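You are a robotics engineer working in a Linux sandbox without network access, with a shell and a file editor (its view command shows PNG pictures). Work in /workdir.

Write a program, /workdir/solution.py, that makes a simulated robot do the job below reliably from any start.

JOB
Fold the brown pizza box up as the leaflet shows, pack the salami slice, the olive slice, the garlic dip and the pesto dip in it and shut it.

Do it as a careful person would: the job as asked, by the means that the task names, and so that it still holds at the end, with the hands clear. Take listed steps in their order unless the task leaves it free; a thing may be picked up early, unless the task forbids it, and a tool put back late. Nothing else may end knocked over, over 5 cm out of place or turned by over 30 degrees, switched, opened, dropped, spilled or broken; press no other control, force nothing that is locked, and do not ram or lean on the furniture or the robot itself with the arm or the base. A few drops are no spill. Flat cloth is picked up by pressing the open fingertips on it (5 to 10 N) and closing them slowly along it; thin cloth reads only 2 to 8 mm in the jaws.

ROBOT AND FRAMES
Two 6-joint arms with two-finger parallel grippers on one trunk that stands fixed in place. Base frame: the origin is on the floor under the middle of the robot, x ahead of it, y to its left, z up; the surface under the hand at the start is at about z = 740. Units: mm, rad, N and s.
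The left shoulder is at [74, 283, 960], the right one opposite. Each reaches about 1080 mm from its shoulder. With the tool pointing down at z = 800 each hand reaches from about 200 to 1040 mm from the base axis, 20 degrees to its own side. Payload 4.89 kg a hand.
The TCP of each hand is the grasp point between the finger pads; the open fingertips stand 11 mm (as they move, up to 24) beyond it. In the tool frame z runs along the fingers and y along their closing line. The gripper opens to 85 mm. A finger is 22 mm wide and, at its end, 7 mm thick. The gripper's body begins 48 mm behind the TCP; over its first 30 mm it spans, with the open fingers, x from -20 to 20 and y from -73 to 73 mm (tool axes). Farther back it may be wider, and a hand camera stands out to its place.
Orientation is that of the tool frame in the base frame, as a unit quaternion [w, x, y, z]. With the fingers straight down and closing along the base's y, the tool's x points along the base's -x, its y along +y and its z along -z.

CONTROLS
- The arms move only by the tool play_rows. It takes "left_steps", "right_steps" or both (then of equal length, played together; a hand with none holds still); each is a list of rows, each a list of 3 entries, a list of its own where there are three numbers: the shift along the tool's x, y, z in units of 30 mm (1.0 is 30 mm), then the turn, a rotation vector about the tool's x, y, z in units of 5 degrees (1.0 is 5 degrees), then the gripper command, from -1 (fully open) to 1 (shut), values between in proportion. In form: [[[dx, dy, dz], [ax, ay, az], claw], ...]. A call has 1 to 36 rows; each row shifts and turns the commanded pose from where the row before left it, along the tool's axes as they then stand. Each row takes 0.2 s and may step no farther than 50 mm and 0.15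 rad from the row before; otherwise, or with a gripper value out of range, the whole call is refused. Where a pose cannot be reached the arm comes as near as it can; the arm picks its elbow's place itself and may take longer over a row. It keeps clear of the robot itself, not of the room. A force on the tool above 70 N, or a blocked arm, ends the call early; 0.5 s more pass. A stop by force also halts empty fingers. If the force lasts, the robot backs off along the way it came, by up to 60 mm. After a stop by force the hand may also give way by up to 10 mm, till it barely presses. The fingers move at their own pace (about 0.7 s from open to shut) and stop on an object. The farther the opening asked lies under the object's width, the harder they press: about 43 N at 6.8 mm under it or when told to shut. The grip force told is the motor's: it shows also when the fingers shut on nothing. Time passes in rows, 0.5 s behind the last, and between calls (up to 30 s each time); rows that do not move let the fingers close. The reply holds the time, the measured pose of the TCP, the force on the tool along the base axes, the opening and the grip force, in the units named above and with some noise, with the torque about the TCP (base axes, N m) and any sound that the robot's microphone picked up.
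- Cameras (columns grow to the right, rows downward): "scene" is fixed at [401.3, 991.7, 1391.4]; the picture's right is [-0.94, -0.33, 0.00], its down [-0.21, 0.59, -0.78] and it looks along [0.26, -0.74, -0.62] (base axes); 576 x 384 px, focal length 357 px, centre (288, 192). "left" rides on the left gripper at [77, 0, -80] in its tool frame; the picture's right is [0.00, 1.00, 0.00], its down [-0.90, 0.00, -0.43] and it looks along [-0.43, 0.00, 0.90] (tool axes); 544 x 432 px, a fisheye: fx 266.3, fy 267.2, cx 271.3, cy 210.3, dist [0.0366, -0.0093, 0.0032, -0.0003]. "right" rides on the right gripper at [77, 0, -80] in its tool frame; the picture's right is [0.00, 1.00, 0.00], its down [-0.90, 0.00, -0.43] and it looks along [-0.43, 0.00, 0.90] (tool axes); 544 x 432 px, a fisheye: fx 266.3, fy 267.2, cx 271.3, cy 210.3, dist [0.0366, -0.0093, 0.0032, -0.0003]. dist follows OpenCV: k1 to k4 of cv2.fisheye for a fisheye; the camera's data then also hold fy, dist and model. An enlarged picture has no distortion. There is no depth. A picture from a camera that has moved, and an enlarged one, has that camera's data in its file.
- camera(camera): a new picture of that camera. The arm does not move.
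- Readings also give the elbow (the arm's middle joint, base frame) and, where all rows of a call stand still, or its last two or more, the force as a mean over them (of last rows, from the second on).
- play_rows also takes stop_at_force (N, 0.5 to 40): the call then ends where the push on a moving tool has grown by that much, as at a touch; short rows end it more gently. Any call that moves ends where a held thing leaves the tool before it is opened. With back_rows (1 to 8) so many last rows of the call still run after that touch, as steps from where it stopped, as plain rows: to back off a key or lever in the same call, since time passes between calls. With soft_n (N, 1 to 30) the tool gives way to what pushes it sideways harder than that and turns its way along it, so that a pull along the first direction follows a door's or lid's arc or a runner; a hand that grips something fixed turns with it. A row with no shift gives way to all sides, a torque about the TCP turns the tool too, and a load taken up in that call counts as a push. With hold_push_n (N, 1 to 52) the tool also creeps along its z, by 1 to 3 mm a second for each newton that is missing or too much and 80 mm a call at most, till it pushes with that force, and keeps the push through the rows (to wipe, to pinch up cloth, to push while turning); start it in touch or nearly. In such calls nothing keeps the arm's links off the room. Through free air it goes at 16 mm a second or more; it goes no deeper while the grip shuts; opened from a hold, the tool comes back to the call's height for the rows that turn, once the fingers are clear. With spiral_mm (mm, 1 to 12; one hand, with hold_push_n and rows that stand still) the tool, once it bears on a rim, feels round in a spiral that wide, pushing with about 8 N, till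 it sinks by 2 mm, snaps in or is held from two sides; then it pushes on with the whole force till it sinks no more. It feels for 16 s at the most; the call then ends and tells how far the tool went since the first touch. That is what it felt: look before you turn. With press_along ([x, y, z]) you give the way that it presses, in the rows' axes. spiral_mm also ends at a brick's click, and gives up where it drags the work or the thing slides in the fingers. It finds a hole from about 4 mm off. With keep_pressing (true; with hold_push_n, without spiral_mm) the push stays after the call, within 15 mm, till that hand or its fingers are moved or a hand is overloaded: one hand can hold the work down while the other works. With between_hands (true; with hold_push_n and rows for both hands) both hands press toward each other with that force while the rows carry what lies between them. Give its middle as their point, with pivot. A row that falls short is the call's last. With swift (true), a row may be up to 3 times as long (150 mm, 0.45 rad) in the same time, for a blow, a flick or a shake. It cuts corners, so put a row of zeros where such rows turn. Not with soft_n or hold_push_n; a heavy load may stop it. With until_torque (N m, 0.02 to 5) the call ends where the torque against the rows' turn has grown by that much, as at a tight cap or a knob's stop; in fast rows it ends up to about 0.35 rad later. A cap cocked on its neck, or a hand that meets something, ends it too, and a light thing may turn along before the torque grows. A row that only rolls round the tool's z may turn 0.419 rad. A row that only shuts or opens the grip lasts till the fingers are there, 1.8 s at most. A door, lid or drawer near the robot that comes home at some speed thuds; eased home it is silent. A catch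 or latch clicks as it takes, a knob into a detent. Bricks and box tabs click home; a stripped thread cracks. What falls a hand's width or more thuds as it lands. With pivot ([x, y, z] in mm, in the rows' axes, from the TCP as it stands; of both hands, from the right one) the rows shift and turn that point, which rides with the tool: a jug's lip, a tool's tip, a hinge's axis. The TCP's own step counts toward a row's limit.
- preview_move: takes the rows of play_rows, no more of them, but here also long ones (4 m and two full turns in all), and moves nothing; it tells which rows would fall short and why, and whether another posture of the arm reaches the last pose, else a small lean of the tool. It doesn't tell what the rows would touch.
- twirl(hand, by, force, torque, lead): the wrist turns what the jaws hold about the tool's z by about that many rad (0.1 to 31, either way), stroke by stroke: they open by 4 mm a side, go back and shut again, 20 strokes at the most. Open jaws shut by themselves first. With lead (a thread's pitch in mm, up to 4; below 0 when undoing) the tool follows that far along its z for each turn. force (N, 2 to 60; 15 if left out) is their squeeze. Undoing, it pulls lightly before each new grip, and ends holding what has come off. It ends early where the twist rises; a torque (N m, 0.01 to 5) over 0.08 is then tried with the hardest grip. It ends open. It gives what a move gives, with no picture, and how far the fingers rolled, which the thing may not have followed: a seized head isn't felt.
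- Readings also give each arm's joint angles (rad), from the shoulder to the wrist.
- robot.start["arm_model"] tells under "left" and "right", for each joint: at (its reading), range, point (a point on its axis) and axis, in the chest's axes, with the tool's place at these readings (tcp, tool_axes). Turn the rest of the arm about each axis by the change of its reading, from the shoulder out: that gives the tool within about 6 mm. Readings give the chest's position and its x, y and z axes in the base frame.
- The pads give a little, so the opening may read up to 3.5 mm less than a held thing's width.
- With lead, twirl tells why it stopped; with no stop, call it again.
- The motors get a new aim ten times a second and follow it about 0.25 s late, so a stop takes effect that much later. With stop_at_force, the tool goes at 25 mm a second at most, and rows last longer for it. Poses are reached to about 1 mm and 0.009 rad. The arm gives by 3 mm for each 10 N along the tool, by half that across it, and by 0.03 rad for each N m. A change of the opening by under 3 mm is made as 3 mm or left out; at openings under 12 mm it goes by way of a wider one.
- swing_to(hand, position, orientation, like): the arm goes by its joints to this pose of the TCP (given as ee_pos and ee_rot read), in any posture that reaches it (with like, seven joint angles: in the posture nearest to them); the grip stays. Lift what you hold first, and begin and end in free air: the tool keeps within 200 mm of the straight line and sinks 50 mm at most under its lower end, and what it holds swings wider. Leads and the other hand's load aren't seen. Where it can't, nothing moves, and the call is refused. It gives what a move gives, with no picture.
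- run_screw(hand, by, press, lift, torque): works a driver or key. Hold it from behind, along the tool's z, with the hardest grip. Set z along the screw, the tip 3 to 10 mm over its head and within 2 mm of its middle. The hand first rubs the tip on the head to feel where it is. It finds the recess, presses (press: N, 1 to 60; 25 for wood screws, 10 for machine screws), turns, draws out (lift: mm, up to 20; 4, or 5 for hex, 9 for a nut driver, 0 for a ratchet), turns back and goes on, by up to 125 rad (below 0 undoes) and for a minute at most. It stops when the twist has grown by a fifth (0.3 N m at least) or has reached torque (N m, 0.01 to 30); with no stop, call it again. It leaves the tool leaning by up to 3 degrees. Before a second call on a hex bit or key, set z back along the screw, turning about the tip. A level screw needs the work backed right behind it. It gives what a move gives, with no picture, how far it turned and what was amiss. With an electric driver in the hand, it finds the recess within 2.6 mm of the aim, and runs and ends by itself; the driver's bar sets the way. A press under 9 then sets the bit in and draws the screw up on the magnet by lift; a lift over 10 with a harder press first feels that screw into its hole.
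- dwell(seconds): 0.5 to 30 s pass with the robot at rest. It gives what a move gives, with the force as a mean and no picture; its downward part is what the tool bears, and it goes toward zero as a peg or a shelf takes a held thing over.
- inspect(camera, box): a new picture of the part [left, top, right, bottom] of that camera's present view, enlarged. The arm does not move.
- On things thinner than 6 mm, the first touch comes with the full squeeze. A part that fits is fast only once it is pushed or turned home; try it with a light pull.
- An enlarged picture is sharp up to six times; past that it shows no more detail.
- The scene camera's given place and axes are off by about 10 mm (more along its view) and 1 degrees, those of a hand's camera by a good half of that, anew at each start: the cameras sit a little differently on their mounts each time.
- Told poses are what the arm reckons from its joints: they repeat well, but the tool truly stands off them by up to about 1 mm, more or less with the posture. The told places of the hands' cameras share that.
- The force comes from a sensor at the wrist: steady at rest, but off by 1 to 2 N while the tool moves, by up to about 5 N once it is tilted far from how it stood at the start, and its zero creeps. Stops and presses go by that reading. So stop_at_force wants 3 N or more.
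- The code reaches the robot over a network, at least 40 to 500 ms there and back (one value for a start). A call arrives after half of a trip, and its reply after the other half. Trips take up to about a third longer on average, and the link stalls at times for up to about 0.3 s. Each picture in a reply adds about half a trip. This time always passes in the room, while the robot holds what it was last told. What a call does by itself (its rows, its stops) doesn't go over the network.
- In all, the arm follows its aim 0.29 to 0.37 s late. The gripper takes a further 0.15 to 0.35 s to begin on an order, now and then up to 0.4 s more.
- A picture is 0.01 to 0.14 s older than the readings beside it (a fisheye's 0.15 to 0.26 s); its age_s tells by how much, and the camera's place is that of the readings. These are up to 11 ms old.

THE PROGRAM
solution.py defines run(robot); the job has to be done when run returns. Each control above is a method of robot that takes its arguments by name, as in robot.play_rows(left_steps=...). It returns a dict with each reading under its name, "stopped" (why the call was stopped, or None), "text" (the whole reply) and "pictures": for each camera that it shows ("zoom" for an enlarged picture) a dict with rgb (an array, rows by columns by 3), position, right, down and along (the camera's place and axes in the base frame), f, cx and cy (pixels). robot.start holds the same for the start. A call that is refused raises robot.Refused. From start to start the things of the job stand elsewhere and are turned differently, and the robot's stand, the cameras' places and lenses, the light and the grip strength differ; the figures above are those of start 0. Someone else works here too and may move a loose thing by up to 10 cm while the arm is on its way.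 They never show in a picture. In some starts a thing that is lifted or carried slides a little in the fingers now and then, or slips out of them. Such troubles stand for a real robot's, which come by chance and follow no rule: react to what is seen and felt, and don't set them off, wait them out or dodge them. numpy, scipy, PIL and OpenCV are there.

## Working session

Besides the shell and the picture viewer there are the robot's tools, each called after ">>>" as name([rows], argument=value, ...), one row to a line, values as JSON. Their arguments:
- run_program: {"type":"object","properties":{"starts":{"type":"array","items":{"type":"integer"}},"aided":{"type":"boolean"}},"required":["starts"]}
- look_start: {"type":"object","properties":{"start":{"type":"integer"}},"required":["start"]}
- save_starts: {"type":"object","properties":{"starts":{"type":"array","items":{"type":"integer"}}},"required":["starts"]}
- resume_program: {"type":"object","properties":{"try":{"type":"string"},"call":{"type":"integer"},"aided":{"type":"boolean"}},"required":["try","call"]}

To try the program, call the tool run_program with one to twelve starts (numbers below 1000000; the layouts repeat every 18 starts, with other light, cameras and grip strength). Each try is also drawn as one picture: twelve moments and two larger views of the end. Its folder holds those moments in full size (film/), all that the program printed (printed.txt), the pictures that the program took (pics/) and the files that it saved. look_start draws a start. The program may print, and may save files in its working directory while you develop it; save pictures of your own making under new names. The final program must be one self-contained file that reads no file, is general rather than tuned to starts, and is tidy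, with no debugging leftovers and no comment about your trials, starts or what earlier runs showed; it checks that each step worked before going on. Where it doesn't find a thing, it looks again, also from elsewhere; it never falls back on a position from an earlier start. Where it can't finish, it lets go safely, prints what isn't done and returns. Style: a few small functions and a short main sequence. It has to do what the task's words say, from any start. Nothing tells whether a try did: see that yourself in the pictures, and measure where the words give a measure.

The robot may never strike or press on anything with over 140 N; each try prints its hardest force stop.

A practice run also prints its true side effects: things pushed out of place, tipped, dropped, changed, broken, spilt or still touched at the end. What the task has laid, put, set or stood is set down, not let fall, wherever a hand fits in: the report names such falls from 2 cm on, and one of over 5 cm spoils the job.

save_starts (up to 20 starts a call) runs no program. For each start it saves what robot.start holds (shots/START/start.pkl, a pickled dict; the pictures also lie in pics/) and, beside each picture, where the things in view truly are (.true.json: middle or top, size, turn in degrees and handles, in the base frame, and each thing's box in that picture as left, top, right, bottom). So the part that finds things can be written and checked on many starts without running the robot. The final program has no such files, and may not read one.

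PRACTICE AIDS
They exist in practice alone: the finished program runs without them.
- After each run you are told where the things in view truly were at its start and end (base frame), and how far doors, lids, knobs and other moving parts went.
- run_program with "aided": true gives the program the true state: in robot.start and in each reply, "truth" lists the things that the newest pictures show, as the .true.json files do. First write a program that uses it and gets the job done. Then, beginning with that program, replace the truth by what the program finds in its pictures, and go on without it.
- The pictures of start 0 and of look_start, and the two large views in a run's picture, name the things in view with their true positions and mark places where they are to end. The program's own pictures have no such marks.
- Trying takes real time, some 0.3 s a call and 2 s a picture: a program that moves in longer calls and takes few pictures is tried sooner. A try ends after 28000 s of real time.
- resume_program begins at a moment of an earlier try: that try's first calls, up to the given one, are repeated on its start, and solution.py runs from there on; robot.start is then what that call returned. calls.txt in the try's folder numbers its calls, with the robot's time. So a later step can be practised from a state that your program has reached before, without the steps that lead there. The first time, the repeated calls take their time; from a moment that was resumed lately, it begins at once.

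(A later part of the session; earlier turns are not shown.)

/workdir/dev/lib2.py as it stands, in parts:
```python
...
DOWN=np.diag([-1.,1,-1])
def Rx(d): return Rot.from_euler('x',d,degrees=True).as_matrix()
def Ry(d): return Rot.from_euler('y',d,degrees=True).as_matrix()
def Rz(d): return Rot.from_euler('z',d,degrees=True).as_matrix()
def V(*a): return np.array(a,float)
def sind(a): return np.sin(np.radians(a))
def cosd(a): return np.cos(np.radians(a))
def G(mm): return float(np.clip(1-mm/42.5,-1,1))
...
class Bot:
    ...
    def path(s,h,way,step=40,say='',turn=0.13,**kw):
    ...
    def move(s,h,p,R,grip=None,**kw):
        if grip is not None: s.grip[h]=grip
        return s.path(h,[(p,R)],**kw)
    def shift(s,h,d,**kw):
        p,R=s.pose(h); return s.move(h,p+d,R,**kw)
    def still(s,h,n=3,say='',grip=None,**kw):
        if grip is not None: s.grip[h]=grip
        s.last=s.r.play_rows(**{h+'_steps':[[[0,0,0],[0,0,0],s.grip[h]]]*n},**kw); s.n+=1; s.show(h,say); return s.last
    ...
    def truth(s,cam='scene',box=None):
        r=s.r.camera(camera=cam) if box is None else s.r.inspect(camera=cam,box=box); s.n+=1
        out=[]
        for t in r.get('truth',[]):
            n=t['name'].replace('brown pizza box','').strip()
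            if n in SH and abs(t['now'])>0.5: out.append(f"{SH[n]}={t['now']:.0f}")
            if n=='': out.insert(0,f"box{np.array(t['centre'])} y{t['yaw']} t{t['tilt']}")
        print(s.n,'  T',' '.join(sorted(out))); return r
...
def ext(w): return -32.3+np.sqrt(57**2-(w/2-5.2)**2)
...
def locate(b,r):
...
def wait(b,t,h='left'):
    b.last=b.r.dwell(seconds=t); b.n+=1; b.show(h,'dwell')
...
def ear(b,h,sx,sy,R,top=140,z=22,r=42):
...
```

>>> run_program(starts=[12], aided=true)

```text
start 12: the program ran to its end; ended at 139 s after 60 calls; force stops 0; side effects: pizza box is still touched; picture: runs/016_start12/film.png
truly, at the start (base frame, mm): brown pizza box middle [814.0, 304.0, 741.0], turned 33.0 degrees; salami slice middle [791.0, -80.0, 760.0], turned -78.0 degrees; brown pizza box inside top [813.0, 306.0, 743.0], turned 33.0 degrees; olive slice middle [871.0, -64.0, 760.0], turned -78.0 degrees; garlic dip middle [946.0, -13.0, 763.0], turned -78.0 degrees; pesto dip middle [999.0, -74.0, 763.0], turned -78.0 degrees; brown pizza box left lid wing middle [593.0, 449.0, 741.0], turned to 0.0 degrees (shut 90.0, open 0.0); bristle head middle [678.0, -325.0, 759.0], turned -90.0 degrees; soap valve middle [748.0, -255.0, 752.0], turned -90.0 degrees; brown pizza box left back ear middle [651.0, 343.0, 741.0], turned to 0.0 degrees (shut 90.0, open 0.0); pump spring middle [778.0, -325.0, 753.0], turned -90.0 degrees; brown pizza box lid middle [685.0, 504.0, 741.0], turned to -0.0 degrees (shut 90.0, open 0.0); brown pizza box back wall middle [748.0, 407.0, 741.0], turned to -0.0 degrees (shut 90.0, open 0.0); pump piston middle [848.0, -280.0, 754.0], turned -90.0 degrees; brown pizza box left side middle [716.0, 241.0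, 741.0], turned to 0.0 degrees (shut 90.0, open 0.0); brown pizza box lid flap middle [624.0, 598.0, 741.0], turned to 0.0 degrees (shut 90.0, open 0.0)
truly, at the end (base frame, mm): brown pizza box middle [771.0, 236.0, 741.0], turned 5.0 degrees; salami slice middle [791.0, -80.0, 760.0], turned -78.0 degrees; brown pizza box inside top [771.0, 237.0, 743.0], turned 5.0 degrees; olive slice middle [871.0, -64.0, 760.0], turned -78.0 degrees; garlic dip middle [946.0, -13.0, 763.0], turned -78.0 degrees; pesto dip middle [999.0, -74.0, 763.0], turned -78.0 degrees; brown pizza box back wall middle [762.0, 357.0, 741.0], turned to 0.3 degrees (shut 90.0, open 0.0); brown pizza box right side middle [870.0, 243.0, 766.0], turned to 73.6 degrees (shut 90.0, open 0.0); brown pizza box right back ear middle [860.0, 364.0, 765.0], turned to 0.0 degrees (shut 90.0, open 0.0); brown pizza box left side middle [672.0, 228.0, 765.0], turned to 70.3 degrees (shut 90.0, open 0.0); brown pizza box left back ear middle [662.0, 348.0, 765.0], turned to 0.1 degrees (shut 90.0, open 0.0); brown pizza box wall top middle [784.0, 86.0, 742.0], turned to -0.7 degrees (shut 90.0, open 0.0); brown pizza box inner wall middle [786.0, 58.0, 742.0], turned to -0.4 degrees (shut 90.0, open 0.0); brown pizza box left front ear middle [707.0, 131.0, 775.0], turned to 78.9 degrees (shut 90.0, open 0.0); brown pizza box front wall middle [781.0, 114.0, 742.0], turned to 0.5 degrees (shut 90.0, open 0.0); brown pizza box right front ear middle [879.0, 121.0, 766.0], turned to 0.1 degrees (shut 90.0, open 0.0)
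truly, parts that move: brown pizza box left lid wing turns from 90 (shut) to 0 (open) degrees: 0 at the start, 0 to 0.2 on the way, 0.2 at the end; brown pizza box left back ear turns from 90 (shut) to 0 (open) degrees: 0 at the start, 0 to 0.1 on the way, 0.1 at the end; brown pizza box lid turns from 90 (shut) to 0 (open) degrees: -0 at the start, -0.2 to -0 on the way, -0.2 at the end; brown pizza box back wall turns from 90 (shut) to 0 (open) degrees: -0 at the start, -0.1 to 0.3 on the way, 0.3 at the end; brown pizza box left side turns from 90 (shut) to 0 (open) degrees: 0 at the start, 0 to 122 on the way, 70.3 at the end; brown pizza box lid flap turns from 90 (shut) to 0 (open) degrees: 0 at the start, 0 to 0 on the way, 0 at the end; brown pizza box right lid wing turns from 90 (shut) to 0 (open) degrees: 0 at the start, 0 to 0.1 on the way, 0.1 at the end; brown pizza box right back ear turns from 90 (shut) to 0 (open) degrees: 0 at the start, 0 to 0 on the way, 0 at the end
0
   at [767.8 235.2 740. ] 5.04
24 touch l (-103.1 16.5 12.4) d (-0.3 1.5 0.5) F (0.3 -0.2 0.5) op 85.2 | (-6.9 -2.6 45.8) 
25 up l (-26.7 16.0 48.0) d (-0.9 1.0 2.1) F (-2.4 -1.2 4.3) op 85.2 | (-2.3 -1.3 44.7) 
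26 dwell l (-26.6 16.1 47.8) d (-0.8 1.1 1.9) F (-1.6 -0.9 3.5) op 85.2 | (-2.4 -1.2 45.0) 
27 off l (-73.8 16.2 107.5) d (-0.5 1.2 -0.0) F (0.6 -0.2 -0.4) op 85.2 | (-1.9 -2.4 44.4) 
28   T LS=72 RS=74 box[770. 235. 741.] y5.0 t0
   at [770.2 235.6 740. ] 4.71
29 release r (-2.7 -45.7 41.0) d (0.0 0.0 0.0) F (0.6 0.8 -0.1) op 29.2 | (0.2 -0.8 0.1) stopped in row 1 (right hand): the held thing left the tool; the commanded pose is now the measured one
34 touch l (0.0 59.9 25.9) d (0.0 0.0 0.0) F (0.2 -1.0 0.8) op 50.4 | (0.6 0.2 -0.1) TOUCH
36   T LS=72 RS=74 box[770. 235. 741.] y5.0 t0
   at [770.2 235.3 740. ] 4.75
CHECK 36
39 ear r (-55.0 -71.6 46.3) d (-0.5 0.0 -0.1) F (1.2 -0.8 0.8) op 0.0 | (-6.0 -3.0 44.2) 
40   T LFE=134 LS=72 RS=74 box[771. 235. 741.] y5.0 t0
41 dwell r (-54.9 -71.7 46.1) d (-0.4 -0.1 -0.3) F (1.2 -0.6 0.8) op 0.0 | (-5.0 -2.6 44.3) 
43   T LFE=79 LS=70 RS=74 box[771. 235. 741.] y5.0 t0
44  r (72.7 -126.6 123.1) d (0.0 0.0 0.0) F (1.0 -0.2 0.5) op 0.0 | (-4.6 -2.6 44.5) right hand out of reach, approached as far as the arm can: row 4 (row 4: joint 3 at its end (1 is at the shoulder); short by 9.0 mm and 0.0 rad)
45  r (77.7 -127.0 113.5) d (0.0 0.0 0.0) F (0.8 -0.6 1.1) op 0.0 | (-4.7 -2.4 43.6) right hand out of reach, approached as far as the arm can: row 1 (row 1: joint 3 at its end (1 is at the shoulder); short by 19.0 mm and 0.017 rad)
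46 ear r (91.3 -130.6 79.3) d (0.0 0.0 0.0) F (1.1 -0.2 0.7) op 0.0 | (-4.3 -2.3 43.8) right hand out of reach, approached as far as the arm can: row 2 (row 2: joint 3 at its end (1 is at the shoulder); short by 38.0 mm and 0.017 rad)
47   T LFE=79 LS=70 RS=74 box[771. 235. 741.] y5.0 t0
48 dwell r (91.3 -130.5 79.3) d (0.0 0.1 0.0) F (1.0 -0.1 0.7) op 0.0 | (-4.3 -2.4 44.1) 
50   T LFE=79 LS=70 RS=74 box[771. 235. 741.] y5.0 t0
   at [771.  235.6 740. ] 4.73
CHECK 50
53 touch r (-0.1 -163.5 14.2) d (0.0 0.0 0.0) F (0.0 0.1 1.8) op 84.8 | (-4.1 -2.2 44.4) TOUCH
54 lift r (-1.2 -57.0 112.0) d (-1.2 0.2 0.4) F (0.7 0.0 0.0) op 84.8 | (-4.7 -2.3 44.7) 
55   T LFE=79 LS=70 RS=74 WT=-1 box[771. 236. 741.] y5.0 t0
56   T LFE=79 LS=70 RS=74 WT=-1 box[771. 236. 741.] y5.0 t0
59   T LFE=79 LS=70 RS=74 WT=-1 box[771. 236. 741.] y5.0 t0
60   T LFE=79 LS=70 RS=74 WT=-1 box[771. 236. 741.] y5.0 t0
```

```bash
cd /workdir; head -32 runs/016_start12/printed.txt; ls runs/016_start12/pics runs/016_start12/film
```

```text
3 touch l (-29.8 200.5 26.4) d (0.0 0.0 0.0) F (-0.3 -0.4 1.5) op 0.0 | (0.6 -0.2 0.5) TOUCH
6 touch r (-70.1 -131.9 29.0) d (0.0 0.0 0.0) F (1.3 -0.2 2.1) op 0.0 | (0.2 -0.5 0.1) TOUCH
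7 drag l (-8.2 151.0 26.3) d (0.2 0.8 3.9) F (-1.5 3.2 10.0) op 0.0 | (4.5 -2.2 6.7) 
8 up l (-8.3 150.6 142.7) d (0.0 0.4 0.3) F (0.0 0.2 -0.1) op 0.0 | (0.8 -0.8 0.9) 
10   T box[768. 235. 742.] y5.0 t0
   at [767.9 234.8 740. ] 4.84
13 touch r (-0.5 -45.5 28.8) d (0.0 0.0 0.0) F (0.7 0.1 1.3) op 30.0 | (0.3 -0.2 -0.3) TOUCH
17 touch l (102.5 16.5 13.3) d (-0.4 1.5 1.4) F (-0.3 -0.5 2.5) op 85.2 | (-7.4 -3.1 45.7) 
18 up l (26.3 16.2 48.2) d (0.5 1.2 2.3) F (3.1 -0.6 3.9) op 85.2 | (-8.1 -3.7 45.4) 
19 dwell l (26.1 16.3 48.0) d (0.3 1.3 2.1) F (2.7 0.9 3.8) op 85.2 | (-7.5 -3.2 45.5) 
20 off l (72.7 16.3 107.9) d (-0.7 1.3 0.4) F (0.4 -0.3 -1.0) op 85.2 | (-6.7 -2.6 45.3) 
21   T RS=74 box[768. 235. 741.] y5.0 t0
   at [767.8 235.2 740. ] 5.04
24 touch l (-103.1 16.5 12.4) d (-0.3 1.5 0.5) F (0.3 -0.2 0.5) op 85.2 | (-6.9 -2.6 45.8) 
25 up l (-26.7 16.0 48.0) d (-0.9 1.0 2.1) F (-2.4 -1.2 4.3) op 85.2 | (-2.3 -1.3 44.7) 
26 dwell l (-26.6 16.1 47.8) d (-0.8 1.1 1.9) F (-1.6 -0.9 3.5) op 85.2 | (-2.4 -1.2 45.0) 
27 off l (-73.8 16.2 107.5) d (-0.5 1.2 -0.0) F (0.6 -0.2 -0.4) op 85.2 | (-1.9 -2.4 44.4) 
28   T LS=72 RS=74 box[770. 235. 741.] y5.0 t0
   at [770.2 235.6 740. ] 4.71
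29 release r (-2.7 -45.7 41.0) d (0.0 0.0 0.0) F (0.6 0.8 -0.1) op 29.2 | (0.2 -0.8 0.1) stopped in row 1 (right hand): the held thing left the tool; the commanded pose is now the measured one
34 touch l (0.0 59.9 25.9) d (0.0 0.0 0.0) F (0.2 -1.0 0.8) op 50.4 | (0.6 0.2 -0.1) TOUCH
36   T LS=72 RS=74 box[770. 235. 741.] y5.0 t0
   at [770.2 235.3 740. ] 4.75
CHECK 36
39 ear r (-55.0 -71.6 46.3) d (-0.5 0.0 -0.1) F (1.2 -0.8 0.8) op 0.0 | (-6.0 -3.0 44.2) 
40   T LFE=134 LS=72 RS=74 box[771. 235. 741.] y5.0 t0
41 dwell r (-54.9 -71.7 46.1) d (-0.4 -0.1 -0.3) F (1.2 -0.6 0.8) op 0.0 | (-5.0 -2.6 44.3) 
43   T LFE=79 LS=70 RS=74 box[771. 235. 741.] y5.0 t0
44  r (72.7 -126.6 123.1) d (0.0 0.0 0.0) F (1.0 -0.2 0.5) op 0.0 | (-4.6 -2.6 44.5) right hand out of reach, approached as far as the arm can: row 4 (row 4: joint 3 at its end (1 is at the shoulder); short by 9.0 mm and 0.0 rad)
45  r (77.7 -127.0 113.5) d (0.0 0.0 0.0) F (0.8 -0.6 1.1) op 0.0 | (-4.7 -2.4 43.6) right hand out of reach, approached as far as the arm can: row 1 (row 1: joint 3 at its end (1 is at the shoulder); short by 19.0 mm and 0.017 rad)
46 ear r (91.3 -130.6 79.3) d (0.0 0.0 0.0) F (1.1 -0.2 0.7) op 0.0 | (-4.3 -2.3 43.8) right hand out of reach, approached as far as the arm can: row 2 (row 2: joint 3 at its end (1 is at the shoulder); short by 38.0 mm and 0.017 rad)
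47   T LFE=79 LS=70 RS=74 box[771. 235. 741.] y5.0 t0
runs/016_start12/film:
00_0s.png
01_14s.png
02_23s.png
03_38s.png
04_57s.png
05_81s.png
06_86s.png
07_98s.png
08_114s.png
09_136s.png
10_136s.png
11_139s.png

runs/016_start12/pics:
000_left.json
000_left.png
000_right.json
000_right.png
000_scene.json
000_scene.png
012_left.json
012_left.png
027_right.json
027_right.png
036_right.json
036_right.png
046_right.json
046_right.png
052_left.json
052_left.png
056_left.json
056_left.png
061_left.json
061_left.png
065_right.json
065_right.png
071_left.json
071_left.png
072_scene.json
072_scene.png
075_right.json
075_right.png
076_scene.json
076_scene.png
```

View /workdir/runs/016_start12/film.png

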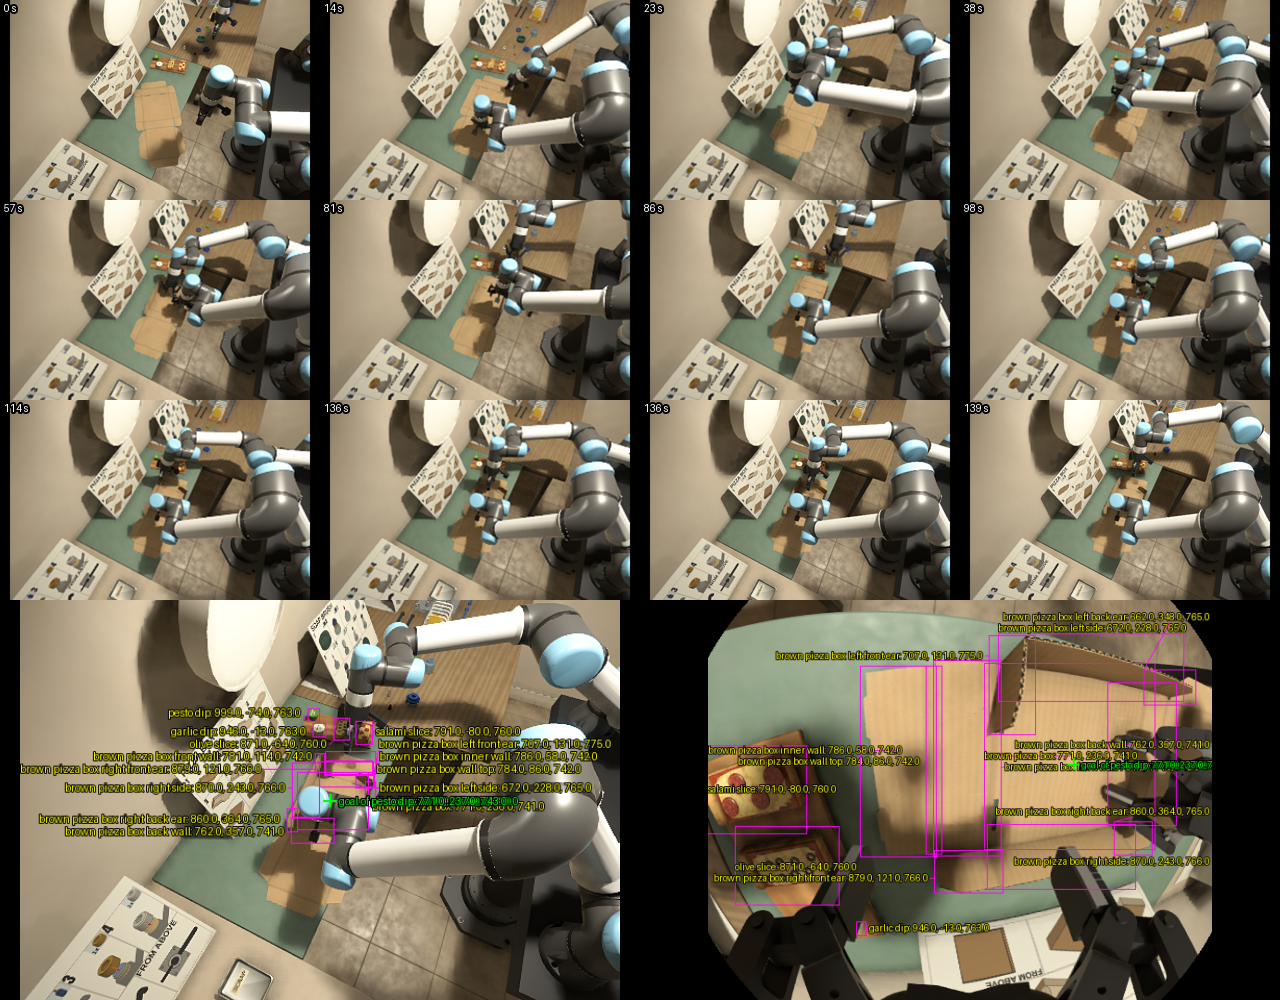

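```bash
cd /workdir; sed -n '30,64p' runs/016_start12/calls.txt | cut -c1-110; cat > dev/exp.py <<'EOF'
def run(robot):
    b=Bot(robot); b.grip['left']=G(50); locate(b,b.truth('right'))
    Rl=Rz(35)@Ry(-27)@Rz(-35)@DOWN
    ear(b,'right',1,-1,Rl,r=36); locate(b,b.truth('right'))
    h='right'; sy=-1; r0=104; X=0
    def pose(a,r,t):
        R=Rx(-sy*t)@DOWN
        return V(X,sy*(96.5+r*cosd(a)),r*sind(a))-Rx(-sy*t)@V(0,42.5*sy,-11),R
    p,R=pose(0,r0+5,4)
    b.move(h,p+[0,0,80],R,grip=-1); b.move(h,p+[0,0,7],R)
    b.shift(h,[0,0,-9],stop_at_force=3,say='touch')
    z=b.pose(h)[0][2]-1.5
    for d in (1,-1,-3,-5): b.move(h,V(X,pose(0,r0+d,4)[0][1],z),R,say=f'in{d}')
    for a in (1,2,3,5,8,12,20):
        b.move(h,*pose(a,r0-5,4),say=f'a{a}'); b.truth('right')
EOF
cat dev/lib2.py dev/exp.py > solution.py
```

```text
30 78.2 s play_rows
31 80.6 s play_rows
32 83.0 s play_rows
33 85.0 s play_rows
34 86.3 s play_rows
35 88.1 s play_rows
36 88.2 s camera
37 91.5 s play_rows
38 93.6 s play_rows
39 97.5 s play_rows
40 97.6 s camera
41 108.3 s dwell
42 110.4 s play_rows
43 110.5 s camera
44 112.2 s play_rows
45 113.1 s play_rows
46 114.3 s play_rows
47 114.4 s camera
48 125.0 s dwell
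49 127.4 s play_rows
50 127.5 s camera
51 128.9 s play_rows
52 130.0 s play_rows
53 131.3 s play_rows
54 135.9 s play_rows
55 136.0 s camera
56 136.2 s camera
57 137.7 s play_rows
58 138.9 s play_rows
59 139.0 s camera
60 139.1 s camera
```

>>> resume_program(try="runs/016_start12", call=43, aided=true)

```text
start 12: the program ran to its end; ended at 148 s after 29 calls; force stops 0; side effects: pizza box is still touched; pizza box inner is still touched; picture: runs/017_start12/film.png
truly, at the start (base frame, mm): brown pizza box middle [814.0, 304.0, 741.0], turned 33.0 degrees; salami slice middle [791.0, -80.0, 760.0], turned -78.0 degrees; brown pizza box inside top [813.0, 306.0, 743.0], turned 33.0 degrees; olive slice middle [871.0, -64.0, 760.0], turned -78.0 degrees; garlic dip middle [946.0, -13.0, 763.0], turned -78.0 degrees; pesto dip middle [999.0, -74.0, 763.0], turned -78.0 degrees; brown pizza box left lid wing middle [593.0, 449.0, 741.0], turned to 0.0 degrees (shut 90.0, open 0.0); bristle head middle [678.0, -325.0, 759.0], turned -90.0 degrees; soap valve middle [748.0, -255.0, 752.0], turned -90.0 degrees; brown pizza box left back ear middle [651.0, 343.0, 741.0], turned to 0.0 degrees (shut 90.0, open 0.0); pump spring middle [778.0, -325.0, 753.0], turned -90.0 degrees; brown pizza box lid middle [685.0, 504.0, 741.0], turned to -0.0 degrees (shut 90.0, open 0.0); brown pizza box back wall middle [748.0, 407.0, 741.0], turned to -0.0 degrees (shut 90.0, open 0.0); pump piston middle [848.0, -280.0, 754.0], turned -90.0 degrees; brown pizza box left side middle [716.0, 241.0, 741.0], turned to 0.0 degrees (shut 90.0, open 0.0); brown pizza box lid flap middle [624.0, 598.0, 741.0], turned to 0.0 degrees (shut 90.0, open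 0.0)
truly, at the end (base frame, mm): brown pizza box middle [772.0, 236.0, 741.0], turned 5.0 degrees; salami slice middle [791.0, -80.0, 760.0], turned -78.0 degrees; brown pizza box inside top [772.0, 238.0, 743.0], turned 5.0 degrees; olive slice middle [871.0, -64.0, 760.0], turned -78.0 degrees; garlic dip middle [946.0, -13.0, 763.0], turned -78.0 degrees; pesto dip middle [999.0, -74.0, 763.0], turned -78.0 degrees; brown pizza box inner wall middle [786.0, 63.0, 765.0], turned to 8.8 degrees (shut 90.0, open 0.0); brown pizza box wall top middle [784.0, 88.0, 752.0], turned to 9.7 degrees (shut 90.0, open 0.0); brown pizza box front wall middle [782.0, 115.0, 746.0], turned to 10.7 degrees (shut 90.0, open 0.0); brown pizza box back wall middle [762.0, 357.0, 741.0], turned to 0.3 degrees (shut 90.0, open 0.0); brown pizza box right front ear middle [852.0, 142.0, 774.0], turned to 76.1 degrees (shut 90.0, open 0.0); brown pizza box left front ear middle [707.0, 132.0, 775.0], turned to 78.9 degrees (shut 90.0, open 0.0); brown pizza box right side middle [871.0, 244.0, 765.0], turned to 71.9 degrees (shut 90.0, open 0.0); brown pizza box right back ear middle [861.0, 365.0, 765.0], turned to 0.0 degrees (shut 90.0, open 0.0); brown pizza box left side middle [672.0, 228.0, 765.0], turned to 70.3 degrees (shut 90.0, open 0.0); brown pizza box left back ear middle [662.0, 349.0, 765.0], turned to 0.0 degrees (shut 90.0, open 0.0)
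truly, parts that move: brown pizza box left lid wing turns from 90 (shut) to 0 (open) degrees: 0 at the start, 0 to 0.2 on the way, 0.2 at the end; brown pizza box left back ear turns from 90 (shut) to 0 (open) degrees: 0 at the start, 0 to 0.1 on the way, 0 at the end; brown pizza box lid turns from 90 (shut) to 0 (open) degrees: -0 at the start, -0.2 to -0 on the way, -0.2 at the end; brown pizza box back wall turns from 90 (shut) to 0 (open) degrees: -0 at the start, -0.1 to 0.3 on the way, 0.3 at the end; brown pizza box left side turns from 90 (shut) to 0 (open) degrees: 0 at the start, 0 to 122 on the way, 70.3 at the end; brown pizza box lid flap turns from 90 (shut) to 0 (open) degrees: 0 at the start, 0 to 0 on the way, 0 at the end; brown pizza box right lid wing turns from 90 (shut) to 0 (open) degrees: 0 at the start, 0 to 0.1 on the way, 0.1 at the end; brown pizza box right back ear turns from 90 (shut) to 0 (open) degrees: 0 at the start, 0 to 0 on the way, 0 at the end
1   T LFE=79 LS=70 RS=74 box[771. 235. 741.] y5.0 t0
   at [771.  235.5 740. ] 4.72
4 ear r (50.0 -82.0 42.0) d (-0.5 -0.4 -1.7) F (1.2 -0.9 1.0) op 0.0 | (-4.7 -2.6 44.1) 
5   T LFE=79 LS=70 RFE=129 RS=74 box[771. 235. 741.] y5.0 t0
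6 dwell r (50.1 -81.9 42.2) d (-0.4 -0.3 -1.5) F (1.6 -0.9 0.9) op 0.0 | (-4.4 -2.3 44.2) 
8   T LFE=79 LS=70 RFE=76 RS=72 box[771. 235. 741.] y5.0 t0
   at [771.2 235.6 740. ] 4.57
11 touch r (-0.2 -163.3 13.8) d (0.0 0.0 0.0) F (0.1 0.5 1.5) op 85.2 | (-4.3 -2.4 43.9) TOUCH
12 in1 r (0.3 -160.9 14.1) d (0.3 -1.1 1.8) F (-0.1 -2.2 4.3) op 85.2 | (-4.3 -2.4 43.8) 
13 in-1 r (0.0 -159.3 13.7) d (0.0 -1.4 1.4) F (0.3 -2.8 3.8) op 85.2 | (-4.4 -2.3 44.1) 
14 in-3 r (0.0 -159.1 13.7) d (0.0 -3.2 1.4) F (1.0 -6.6 2.6) op 85.2 | (-4.5 -2.3 44.0) 
15 in-5 r (0.4 -158.8 13.5) d (0.4 -5.0 1.2) F (-1.2 -10.0 2.5) op 85.6 | (-4.3 -1.9 44.0) 
16 a1 r (0.6 -158.6 15.2) d (0.6 -4.7 -0.5) F (-0.6 -9.8 0.6) op 85.6 | (-4.3 -1.5 44.0) 
17   T FW=1 LFE=79 LS=70 RFE=76 RS=72 box[772. 236. 741.] y5.0 t0
18 a2 r (0.7 -158.8 17.3) d (0.7 -4.9 -0.1) F (1.8 -9.0 0.1) op 85.2 | (-4.2 -1.7 43.8) 
19   T FW=1 IW=1 LFE=79 LS=70 RFE=76 RS=72 WT=1 box[772. 236. 741.] y5.0 t0
20 a3 r (0.5 -158.4 19.1) d (0.5 -4.7 -0.0) F (2.3 -8.9 0.1) op 85.2 | (-4.4 -1.4 43.8) 
21   T FW=2 IW=1 LFE=79 LS=70 RFE=76 RS=72 WT=2 box[772. 236. 741.] y5.0 t0
22 a5 r (0.6 -158.2 22.4) d (0.6 -4.7 -0.2) F (1.9 -9.0 0.3) op 85.2 | (-4.3 -1.2 44.1) 
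23   T FW=2 IW=2 LFE=79 LS=70 RFE=76 RS=72 WT=3 box[772. 236. 741.] y5.0 t0
24 a8 r (0.6 -157.2 27.7) d (0.6 -4.3 -0.0) F (2.8 -8.1 0.6) op 85.6 | (-4.3 -1.2 43.8) 
25   T FW=4 IW=4 LFE=79 LS=70 RFE=76 RS=72 WT=4 box[772. 236. 741.] y5.0 t0
26 a12 r (0.4 -155.7 34.4) d (0.4 -4.0 -0.1) F (3.4 -7.6 0.8) op 85.6 | (-4.3 -0.9 43.7) 
27   T FW=6 IW=6 LFE=79 LS=70 RFE=76 RS=72 WT=6 box[772. 236. 741.] y5.0 t0
28 a20 r (0.6 -150.8 48.5) d (0.6 -2.9 0.7) F (2.8 -6.6 1.1) op 85.2 | (-4.4 -1.0 43.6) 
29   T FW=11 IW=9 LFE=79 LS=70 RFE=76 RS=72 WT=10 box[772. 236. 741.] y5.0 t0
```

```bash
cd /workdir; cat >> dev/lib2.py <<'EOF'
def outer(Y,z,t,w,X=0,lean=0,sy=-1):
    """pose with the inner tip edge of the outer finger at (X,Y,z); tilt t outward"""
    R=Rx(-sy*t)@Ry(-lean)@DOWN
    return V(X,Y,z)-Rx(-sy*t)@V(0,sy*w/2,0)-R@V(0,0,ext(w)),R,G(w)
EOF
cat > dev/exp.py <<'EOF'
def run(robot):
    b=Bot(robot); b.grip['left']=G(50); locate(b,b.truth('right'))
    h='right'
    b.path(h,[outer(Y,z,t,85) for Y,z,t in [(-182,42,4),(-170,54,6),(-158,55,8),(-145,40,10),(-142,25,10),(-133,30,10),(-122,35,10),(-110,36,10),(-98,36,10)]],say='wall')
    b.truth('left'); b.truth('right'); wait(b,5,h)
    b.path(h,[outer(Y,z,t,85) for Y,z,t in [(-115,36,10),(-140,36,10),(-145,80,10),(-145,115,10)]],say='off')
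    b.truth('left')
    b.path(h,[outer(-175,100,55,40),outer(-175,38,55,40)],say='die'); b.truth('left'); b.truth('scene')
    print('CHECK',b.n)
    for Y,z,t in [(-130,38,55),(-115,38,55),(-98,38,55),(-98,38,40),(-98,38,25),(-98,36,10),(-98,25,5)]:
        b.move(h,*outer(Y,z,t,40,lean=max(0,20-t)),say=f'{Y},{z},{t}',step=10); b.truth('left')
    for w in (30,22,16,12,0):
        b.path(h,[outer(-93-max(w,10)/2,20,0,max(w,10),lean=15)[:2]+(G(w),)]*4,say=f'w{w}'); b.truth('left')
    b.still(h,n=4,grip=G(40),say='open'); b.truth('left'); b.shift(h,[0,-20,100]); b.truth('left'); b.truth('right')
EOF
cat dev/lib2.py dev/exp.py > solution.py; tail -3 runs/017_start12/calls.txt
```

```text
70 146.2 s camera
71 147.2 s play_rows
72 147.4 s camera
```

>>> resume_program(try="runs/017_start12", call=72, aided=true)

```text
start 12: the program ran to its end; ended at 185 s after 39 calls; force stops 0; side effects: pizza box is still touched; picture: runs/018_start12/film.png
truly, at the start (base frame, mm): brown pizza box middle [814.0, 304.0, 741.0], turned 33.0 degrees; salami slice middle [791.0, -80.0, 760.0], turned -78.0 degrees; brown pizza box inside top [813.0, 306.0, 743.0], turned 33.0 degrees; olive slice middle [871.0, -64.0, 760.0], turned -78.0 degrees; garlic dip middle [946.0, -13.0, 763.0], turned -78.0 degrees; pesto dip middle [999.0, -74.0, 763.0], turned -78.0 degrees; brown pizza box left lid wing middle [593.0, 449.0, 741.0], turned to 0.0 degrees (shut 90.0, open 0.0); bristle head middle [678.0, -325.0, 759.0], turned -90.0 degrees; soap valve middle [748.0, -255.0, 752.0], turned -90.0 degrees; brown pizza box left back ear middle [651.0, 343.0, 741.0], turned to 0.0 degrees (shut 90.0, open 0.0); pump spring middle [778.0, -325.0, 753.0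], turned -90.0 degrees; brown pizza box lid middle [685.0, 504.0, 741.0], turned to -0.0 degrees (shut 90.0, open 0.0); brown pizza box back wall middle [748.0, 407.0, 741.0], turned to -0.0 degrees (shut 90.0, open 0.0); pump piston middle [848.0, -280.0, 754.0], turned -90.0 degrees; brown pizza box left side middle [716.0, 241.0, 741.0], turned to 0.0 degrees (shut 90.0, open 0.0); brown pizza box lid flap middle [624.0, 598.0, 741.0], turned to 0.0 degrees (shut 90.0, open 0.0)
truly, at the end (base frame, mm): brown pizza box middle [772.0, 236.0, 741.0], turned 5.0 degrees; salami slice middle [791.0, -80.0, 760.0], turned -78.0 degrees; brown pizza box inside top [772.0, 238.0, 743.0], turned 5.0 degrees; olive slice middle [871.0, -64.0, 760.0], turned -78.0 degrees; garlic dip middle [946.0, -13.0, 763.0], turned -78.0 degrees; pesto dip middle [999.0, -74.0, 763.0], turned -78.0 degrees; brown pizza box back wall middle [763.0, 358.0, 741.0], turned to 0.4 degrees (shut 90.0, open 0.0); brown pizza box left side middle [673.0, 228.0, 765.0], turned to 70.3 degrees (shut 90.0, open 0.0); brown pizza box right side middle [871.0, 244.0, 765.0], turned to 71.9 degrees (shut 90.0, open 0.0); brown pizza box left back ear middle [663.0, 349.0, 765.0], turned to 0.0 degrees (shut 90.0, open 0.0); brown pizza box right back ear middle [862.0, 365.0, 765.0], turned to 0.0 degrees (shut 90.0, open 0.0); brown pizza box left front ear middle [707.0, 132.0, 775.0], turned to 78.9 degrees (shut 90.0, open 0.0); brown pizza box right front ear middle [852.0, 142.0, 774.0], turned to 76.0 degrees (shut 90.0, open 0.0); brown pizza box front wall middle [782.0, 115.0, 741.0], turned to -0.0 degrees (shut 90.0, open 0.0); brown pizza box wall top middle [784.0, 87.0, 742.0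], turned to 11.0 degrees (shut 90.0, open 0.0); brown pizza box inner wall middle [786.0, 60.0, 749.0], turned to 3.4 degrees (shut 90.0, open 0.0)
truly, parts that move: brown pizza box left lid wing turns from 90 (shut) to 0 (open) degrees: 0 at the start, 0 to 0 on the way, 0 at the end; brown pizza box left back ear turns from 90 (shut) to 0 (open) degrees: 0 at the start, 0 to 0.1 on the way, 0 at the end; brown pizza box lid turns from 90 (shut) to 0 (open) degrees: -0 at the start, -0.2 to -0 on the way, -0.2 at the end; brown pizza box back wall turns from 90 (shut) to 0 (open) degrees: -0 at the start, -0 to 0.4 on the way, 0.4 at the end; brown pizza box left side turns from 90 (shut) to 0 (open) degrees: 0 at the start, 0 to 70.4 on the way, 70.3 at the end; brown pizza box lid flap turns from 90 (shut) to 0 (open) degrees: 0 at the start, 0 to 0 on the way, 0 at the end; brown pizza box left front ear turns from 90 (shut) to 0 (open) degrees: 79 at the start, 78.9 to 79 on the way, 78.9 at the end; brown pizza box right side turns from 90 (shut) to 0 (open) degrees: 73.6 at the start, 71.9 to 78 on the way, 71.9 at the end
6.4) d (-0.7 2.7 -1.0) F (1.7 0.8 0.5) op 39.6 | (-4.7 -0.5 44.2) 
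9   T IW=3 LFE=79 LS=70 RFE=76 RS=72 WT=11 box[772. 236. 741.] y5.0 t0
10   T IW=3 LFE=79 LS=70 RFE=76 RS=72 WT=11 box[772. 236. 741.] y5.0 t0
CHECK 10
11 -130,38,55 r (-0.9 -134.9 67.1) d (-0.9 2.3 -0.3) F (2.0 0.0 0.1) op 39.6 | (-3.7 -1.2 43.8) 
12   T IW=3 LFE=79 LS=70 RFE=76 RS=72 WT=11 box[772. 236. 741.] y5.0 t0
13 -115,38,55 r (-0.5 -120.3 67.2) d (-0.5 1.9 -0.2) F (1.4 -0.0 0.1) op 39.6 | (-4.0 -0.9 43.9) 
14   T IW=3 LFE=79 LS=70 RFE=76 RS=72 WT=11 box[772. 236. 741.] y5.0 t0
15 -98,38,55 r (-0.4 -102.7 66.9) d (-0.4 2.4 -0.5) F (1.8 0.3 0.3) op 39.6 | (-4.3 -1.4 44.7) 
16   T IW=3 LFE=79 LS=70 RFE=76 RS=72 WT=11 box[772. 236. 741.] y5.0 t0
17 -98,38,40 r (-0.6 -95.4 68.2) d (-0.6 1.9 -0.1) F (1.2 0.4 0.3) op 39.6 | (-3.6 -1.4 43.4) 
18   T IW=3 LFE=79 LS=70 RFE=76 RS=72 WT=11 box[772. 236. 741.] y5.0 t0
19 -98,38,25 r (-0.6 -86.8 66.8) d (-0.6 2.7 -0.3) F (0.8 0.4 0.2) op 39.6 | (-3.9 -1.3 43.7) 
20   T IW=3 LFE=79 LS=70 RFE=76 RS=72 WT=11 box[772. 236. 741.] y5.0 t0
21 -98,36,10 r (-4.3 -79.1 61.3) d (-0.4 3.1 -0.2) F (1.6 -0.1 0.5) op 39.6 | (-3.4 -2.1 44.1) 
22   T IW=3 LFE=79 LS=70 RFE=76 RS=72 WT=11 box[772. 236. 741.] y5.0 t0
23 -98,25,5 r (-6.7 -77.1 48.3) d (-0.8 2.9 -0.3) F (1.5 0.2 1.0) op 39.6 | (-3.9 -1.6 43.6) 
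24   T IW=3 LFE=79 LS=70 RFE=76 RS=72 WT=11 box[772. 236. 741.] y5.0 t0
25 w30 r (-6.9 -89.8 43.4) d (-0.8 3.2 0.4) F (1.4 0.3 1.0) op 29.5 | (-4.2 -1.0 43.6) 
26   T IW=3 LFE=79 LS=70 RFE=76 RS=72 WT=11 box[772. 236. 741.] y5.0 t0
27 w22 r (-6.6 -89.7 43.7) d (-0.3 3.3 0.1) F (1.6 0.3 0.7) op 21.6 | (-3.7 -1.2 43.8) 
28   T IW=3 LFE=79 LS=70 RFE=76 RS=72 WT=11 box[772. 236. 741.] y5.0 t0
29 w16 r (-6.5 -89.6 43.7) d (-0.1 3.4 -0.1) F (1.6 0.3 0.8) op 15.6 | (-3.8 -1.4 43.6) 
30   T IW=3 LFE=79 LS=70 RFE=76 RS=72 WT=11 box[772. 236. 741.] y5.0 t0
31 w12 r (-7.3 -89.8 43.8) d (-0.9 3.2 -0.1) F (1.7 0.3 0.7) op 11.5 | (-4.1 -1.6 43.8) 
32   T IW=3 LFE=79 LS=70 RFE=76 RS=72 WT=11 box[772. 236. 741.] y5.0 t0
33 w0 r (-7.3 -89.7 43.8) d (-0.9 3.3 -0.1) F (1.6 0.1 0.7) op 0.0 | (-4.5 -1.2 43.5) 
34   T IW=3 LFE=79 LS=70 RFE=76 RS=72 WT=11 box[772. 236. 741.] y5.0 t0
35 open r (-6.8 -90.1 43.9) d (-0.4 2.9 0.0) F (1.5 0.4 0.5) op 40.0 | (-4.4 -1.3 43.7) 
36   T IW=3 LFE=79 LS=70 RFE=76 RS=72 WT=11 box[772. 236. 741.] y5.0 t0
38   T IW=3 LFE=79 LS=70 RFE=76 RS=72 WT=11 box[772. 236. 741.] y5.0 t0
39   T IW=3 LFE=79 LS=70 RFE=76 RS=72 WT=11 box[772. 236. 741.] y5.0 t0
```

```bash
cd /workdir; head -14 runs/018_start12/printed.txt; ls runs/018_start12/pics | head -20; ls runs/018_start12/film
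```

```text
1   T FW=11 IW=9 LFE=79 LS=70 RFE=76 RS=72 WT=10 box[772. 236. 741.] y5.0 t0
   at [772.  236.4 740. ] 4.74
2 wall r (-0.3 -55.7 54.0) d (-0.3 2.4 -0.0) F (0.3 -0.1 0.3) op 84.8 | (-4.2 -1.3 44.0) 
3   T IW=3 LFE=79 LS=70 RFE=76 RS=72 WT=11 box[772. 236. 741.] y5.0 t0
4   T IW=3 LFE=79 LS=70 RFE=76 RS=72 WT=11 box[772. 236. 741.] y5.0 t0
5 dwell r (-0.2 -55.9 54.0) d (-0.2 2.1 -0.0) F (0.6 -0.1 0.1) op 84.8 | (-4.1 -1.1 43.5) 
6 off r (-0.2 -103.4 132.8) d (-0.2 1.6 -0.2) F (0.9 0.3 0.3) op 84.8 | (-3.8 -1.0 43.8) 
7   T IW=3 LFE=79 LS=70 RFE=76 RS=72 WT=11 box[772. 236. 741.] y5.0 t0
8 die r (-0.7 -179.5 66.4) d (-0.7 2.7 -1.0) F (1.7 0.8 0.5) op 39.6 | (-4.7 -0.5 44.2) 
9   T IW=3 LFE=79 LS=70 RFE=76 RS=72 WT=11 box[772. 236. 741.] y5.0 t0
10   T IW=3 LFE=79 LS=70 RFE=76 RS=72 WT=11 box[772. 236. 741.] y5.0 t0
CHECK 10
11 -130,38,55 r (-0.9 -134.9 67.1) d (-0.9 2.3 -0.3) F (2.0 0.0 0.1) op 39.6 | (-3.7 -1.2 43.8) 
12   T IW=3 LFE=79 LS=70 RFE=76 RS=72 WT=11 box[772. 236. 741.] y5.0 t0
092_right.json
092_right.png
093_right.json
093_right.png
095_left.json
095_left.png
096_right.json
096_right.png
100_left.json
100_left.png
102_left.json
102_left.png
103_scene.json
103_scene.png
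105_left.json
105_left.png
107_left.json
107_left.png
109_left.json
109_left.png
00_110s.png
01_118s.png
02_129s.png
03_129s.png
04_137s.png
05_144s.png
06_156s.png
07_161s.png
08_170s.png
09_170s.png
10_180s.png
11_185s.png
```

```bash
cd /workdir; cat > dev/exp.py <<'EOF'
def run(robot):
    b=Bot(robot); b.grip['left']=G(50); locate(b,b.truth('right'))
    h='right'; r0=104
    p,R,g=outer(-206,0,4,85)
    b.move(h,p+[0,0,80],R,grip=-1); b.move(h,p+[0,0,7],R)
    b.shift(h,[0,0,-9],stop_at_force=3,say='touch')
    dz=b.pose(h)[0][2]-1.5-p[2]
    way=[outer(Y,dz,4,85) for Y in (-201,-198,-195.5,-195)]+[outer(-96.5-98.5*cosd(a),98.5*sind(a),4,85) for a in (1.5,3.5,6,9,12,15,15,15)]
    b.path(h,way,say='pass1'); b.truth('right')
    b.path(h,[outer(-200,22,4,85),outer(-208,12,4,85),outer(-208,2,10,85)],say='out'); b.truth('right')
    b.path(h,[outer(Y,z,t,85) for Y,z,t in [(-201,2,10),(-197,2,10),(-194,8,10),(-188,20,10),(-178,34,10),(-166,44,10)]],say='pass2'); b.truth('right')
    b.path(h,[outer(Y,z,t,85) for Y,z,t in [(-152,40,10),(-142,25,10),(-133,30,10),(-122,35,10),(-110,36,10),(-98,36,10)]],say='wall')
    b.truth('left'); b.truth('right'); wait(b,5,h)
    b.path(h,[outer(Y,z,t,85) for Y,z,t in [(-115,36,10),(-140,36,10),(-145,80,10),(-145,115,10)]],say='off')
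    b.truth('left')
    b.path(h,[outer(-175,100,55,40),outer(-175,38,55,40)],say='die'); b.truth('left'); b.truth('scene')
    print('CHECK',b.n)
    for Y,z,t in [(-130,38,55),(-115,38,55),(-98,38,55),(-98,38,40),(-98,38,25),(-98,36,10),(-98,25,5)]:
        b.move(h,*outer(Y,z,t,40,lean=max(0,20-t)),say=f'{Y},{z},{t}',step=10); b.truth('left')
    for w in (30,22,16,12,0):
        b.path(h,[outer(-93-max(w,10)/2,20,0,max(w,10),lean=15)[:2]+(G(w),)]*4,say=f'w{w}'); b.truth('left')
    b.still(h,n=4,grip=G(40),say='open'); b.truth('left'); b.shift(h,[0,-20,100]); b.truth('left'); b.truth('right')
EOF
cat dev/lib2.py dev/exp.py > solution.py; sed -n 48,54p runs/017_start12/calls.txt
```

```text
48 118.5 s camera
49 129.2 s dwell
50 131.5 s play_rows
51 131.6 s camera
52 133.3 s play_rows
53 134.5 s play_rows
54 135.8 s play_rows
```

>>> resume_program(try="runs/017_start12", call=51, aided=true)

```text
start 12: the program ran to its end; ended at 179 s after 48 calls; force stops 0; side effects: pizza box is still touched; picture: runs/019_start12/film.png
truly, at the start (base frame, mm): brown pizza box middle [814.0, 304.0, 741.0], turned 33.0 degrees; salami slice middle [791.0, -80.0, 760.0], turned -78.0 degrees; brown pizza box inside top [813.0, 306.0, 743.0], turned 33.0 degrees; olive slice middle [871.0, -64.0, 760.0], turned -78.0 degrees; garlic dip middle [946.0, -13.0, 763.0], turned -78.0 degrees; pesto dip middle [999.0, -74.0, 763.0], turned -78.0 degrees; brown pizza box left lid wing middle [593.0, 449.0, 741.0], turned to 0.0 degrees (shut 90.0, open 0.0); bristle head middle [678.0, -325.0, 759.0], turned -90.0 degrees; soap valve middle [748.0, -255.0, 752.0], turned -90.0 degrees; brown pizza box left back ear middle [651.0, 343.0, 741.0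], turned to 0.0 degrees (shut 90.0, open 0.0); pump spring middle [778.0, -325.0, 753.0], turned -90.0 degrees; brown pizza box lid middle [685.0, 504.0, 741.0], turned to -0.0 degrees (shut 90.0, open 0.0); brown pizza box back wall middle [748.0, 407.0, 741.0], turned to -0.0 degrees (shut 90.0, open 0.0); pump piston middle [848.0, -280.0, 754.0], turned -90.0 degrees; brown pizza box left side middle [716.0, 241.0, 741.0], turned to 0.0 degrees (shut 90.0, open 0.0); brown pizza box lid flap middle [624.0, 598.0, 741.0], turned to 0.0 degrees (shut 90.0, open 0.0)
truly, at the end (base frame, mm): brown pizza box middle [773.0, 237.0, 741.0], turned 5.0 degrees; salami slice middle [791.0, -80.0, 760.0], turned -78.0 degrees; brown pizza box inside top [772.0, 238.0, 743.0], turned 5.0 degrees; olive slice middle [871.0, -64.0, 760.0], turned -78.0 degrees; garlic dip middle [946.0, -13.0, 763.0], turned -78.0 degrees; pesto dip middle [999.0, -74.0, 763.0], turned -78.0 degrees; brown pizza box back wall middle [763.0, 358.0, 742.0], turned to 0.4 degrees (shut 90.0, open 0.0); brown pizza box left side middle [673.0, 228.0, 765.0], turned to 70.3 degrees (shut 90.0, open 0.0); brown pizza box right side middle [872.0, 245.0, 765.0], turned to 71.9 degrees (shut 90.0, open 0.0); brown pizza box left back ear middle [663.0, 349.0, 765.0], turned to 0.0 degrees (shut 90.0, open 0.0); brown pizza box right back ear middle [862.0, 365.0, 765.0], turned to 0.0 degrees (shut 90.0, open 0.0); brown pizza box inner wall middle [786.0, 77.0, 766.0], turned to 64.2 degrees (shut 90.0, open 0.0); brown pizza box left front ear middle [708.0, 132.0, 775.0], turned to 78.9 degrees (shut 90.0, open 0.0); brown pizza box right front ear middle [853.0, 143.0, 774.0], turned to 76.1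 degrees (shut 90.0, open 0.0); brown pizza box front wall middle [782.0, 115.0, 742.0], turned to -0.0 degrees (shut 90.0, open 0.0); brown pizza box wall top middle [785.0, 87.0, 742.0], turned to 8.7 degrees (shut 90.0, open 0.0)
truly, parts that move: brown pizza box left lid wing turns from 90 (shut) to 0 (open) degrees: 0 at the start, 0 to 0 on the way, 0 at the end; brown pizza box left back ear turns from 90 (shut) to 0 (open) degrees: 0 at the start, 0 to 0.1 on the way, 0 at the end; brown pizza box lid turns from 90 (shut) to 0 (open) degrees: -0 at the start, -0.2 to -0 on the way, -0.2 at the end; brown pizza box back wall turns from 90 (shut) to 0 (open) degrees: -0 at the start, -0 to 0.4 on the way, 0.4 at the end; brown pizza box left side turns from 90 (shut) to 0 (open) degrees: 0 at the start, 0 to 70.4 on the way, 70.3 at the end; brown pizza box lid flap turns from 90 (shut) to 0 (open) degrees: 0 at the start, 0 to 0 on the way, 0 at the end; brown pizza box left front ear turns from 90 (shut) to 0 (open) degrees: 79 at the start, 78.9 to 79 on the way, 78.9 at the end; brown pizza box right side turns from 90 (shut) to 0 (open) degrees: 73.6 at the start, 71.9 to 78 on the way, 71.9 at the end
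0.1) F (1.6 1.0 0.5) op 39.6 | (-4.0 -1.8 44.3) 
18   T IW=59 LFE=79 LS=70 RFE=76 RS=72 WT=7 box[772. 236. 741.] y5.0 t0
19   T IW=59 LFE=79 LS=70 RFE=76 RS=72 WT=7 box[772. 236. 741.] y5.0 t0
CHECK 19
20 -130,38,55 r (-0.5 -138.1 67.4) d (-0.5 -0.9 -0.0) F (2.4 -2.6 0.8) op 40.0 | (-3.9 -1.7 43.7) 
21   T FW=5 IW=106 LFE=79 LS=70 RFE=76 RS=72 WT=16 box[772. 236. 741.] y5.0 t0
22 -115,38,55 r (-0.5 -123.2 68.0) d (-0.5 -1.0 0.6) F (1.6 -2.1 1.6) op 40.0 | (-4.0 -2.1 43.7) 
23   T FW=5 IW=120 LFE=79 LS=70 RFE=76 RS=72 WT=18 box[772. 237. 741.] y5.0 t0
24 -98,38,55 r (-1.0 -104.4 68.5) d (-1.0 0.8 1.1) F (0.5 0.3 2.9) op 39.1 | (-3.9 -1.1 43.4) 
25   T IW=99 LFE=79 LS=70 RFE=76 RS=72 WT=9 box[772. 237. 741.] y5.0 t0
26 -98,38,40 r (-0.6 -97.7 67.8) d (-0.6 -0.4 -0.5) F (1.2 -0.1 0.0) op 39.6 | (-3.4 -2.5 43.9) 
27   T IW=64 LFE=79 LS=70 RFE=76 RS=72 WT=9 box[772. 237. 741.] y5.0 t0
28 -98,38,25 r (-1.0 -89.0 67.3) d (-1.0 0.5 0.2) F (1.2 0.3 0.0) op 39.6 | (-4.1 -2.0 43.9) 
29   T IW=64 LFE=79 LS=70 RFE=76 RS=72 WT=9 box[772. 237. 741.] y5.0 t0
30 -98,36,10 r (-4.9 -82.0 62.4) d (-1.0 0.2 0.9) F (1.2 -0.1 0.7) op 39.6 | (-3.9 -1.3 44.3) 
31   T IW=64 LFE=79 LS=70 RFE=76 RS=72 WT=9 box[772. 237. 741.] y5.0 t0
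32 -98,25,5 r (-6.4 -79.8 48.7) d (-0.5 0.1 0.1) F (1.4 -0.2 1.0) op 39.6 | (-3.9 -1.8 43.2) 
33   T IW=64 LFE=79 LS=70 RFE=76 RS=72 WT=9 box[772. 237. 741.] y5.0 t0
34 w30 r (-6.3 -92.5 43.3) d (-0.1 0.5 0.3) F (1.3 0.2 1.1) op 29.5 | (-4.2 -1.9 43.6) 
35   T IW=64 LFE=79 LS=70 RFE=76 RS=72 WT=9 box[772. 237. 741.] y5.0 t0
36 w22 r (-7.2 -92.8 43.1) d (-0.9 0.2 -0.5) F (1.5 0.2 1.0) op 21.6 | (-3.9 -1.5 43.8) 
37   T IW=64 LFE=79 LS=70 RFE=76 RS=72 WT=9 box[772. 237. 741.] y5.0 t0
38 w16 r (-6.9 -92.5 43.7) d (-0.5 0.5 -0.1) F (1.6 0.2 0.9) op 15.6 | (-4.0 -1.5 43.8) 
39   T IW=64 LFE=79 LS=70 RFE=76 RS=72 WT=9 box[772. 237. 741.] y5.0 t0
40 w12 r (-6.8 -92.6 43.8) d (-0.4 0.4 -0.1) F (1.7 0.5 1.1) op 11.5 | (-3.9 -1.3 43.8) 
41   T IW=64 LFE=79 LS=70 RFE=76 RS=72 WT=9 box[772. 237. 741.] y5.0 t0
42 w0 r (-6.7 -92.4 43.7) d (-0.3 0.6 -0.2) F (1.4 0.2 0.7) op 0.0 | (-4.1 -1.5 43.5) 
43   T IW=64 LFE=79 LS=70 RFE=76 RS=72 WT=9 box[772. 237. 741.] y5.0 t0
44 open r (-6.6 -92.3 43.7) d (-0.2 0.7 -0.2) F (1.4 0.1 0.7) op 40.0 | (-3.8 -1.3 43.7) 
45   T IW=64 LFE=79 LS=70 RFE=76 RS=72 WT=9 box[772. 237. 741.] y5.0 t0
47   T IW=64 LFE=79 LS=70 RFE=76 RS=72 WT=9 box[773. 237. 741.] y5.0 t0
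48   T IW=64 LFE=79 LS=70 RFE=76 RS=72 WT=9 box[773. 237. 741.] y5.0 t0
```

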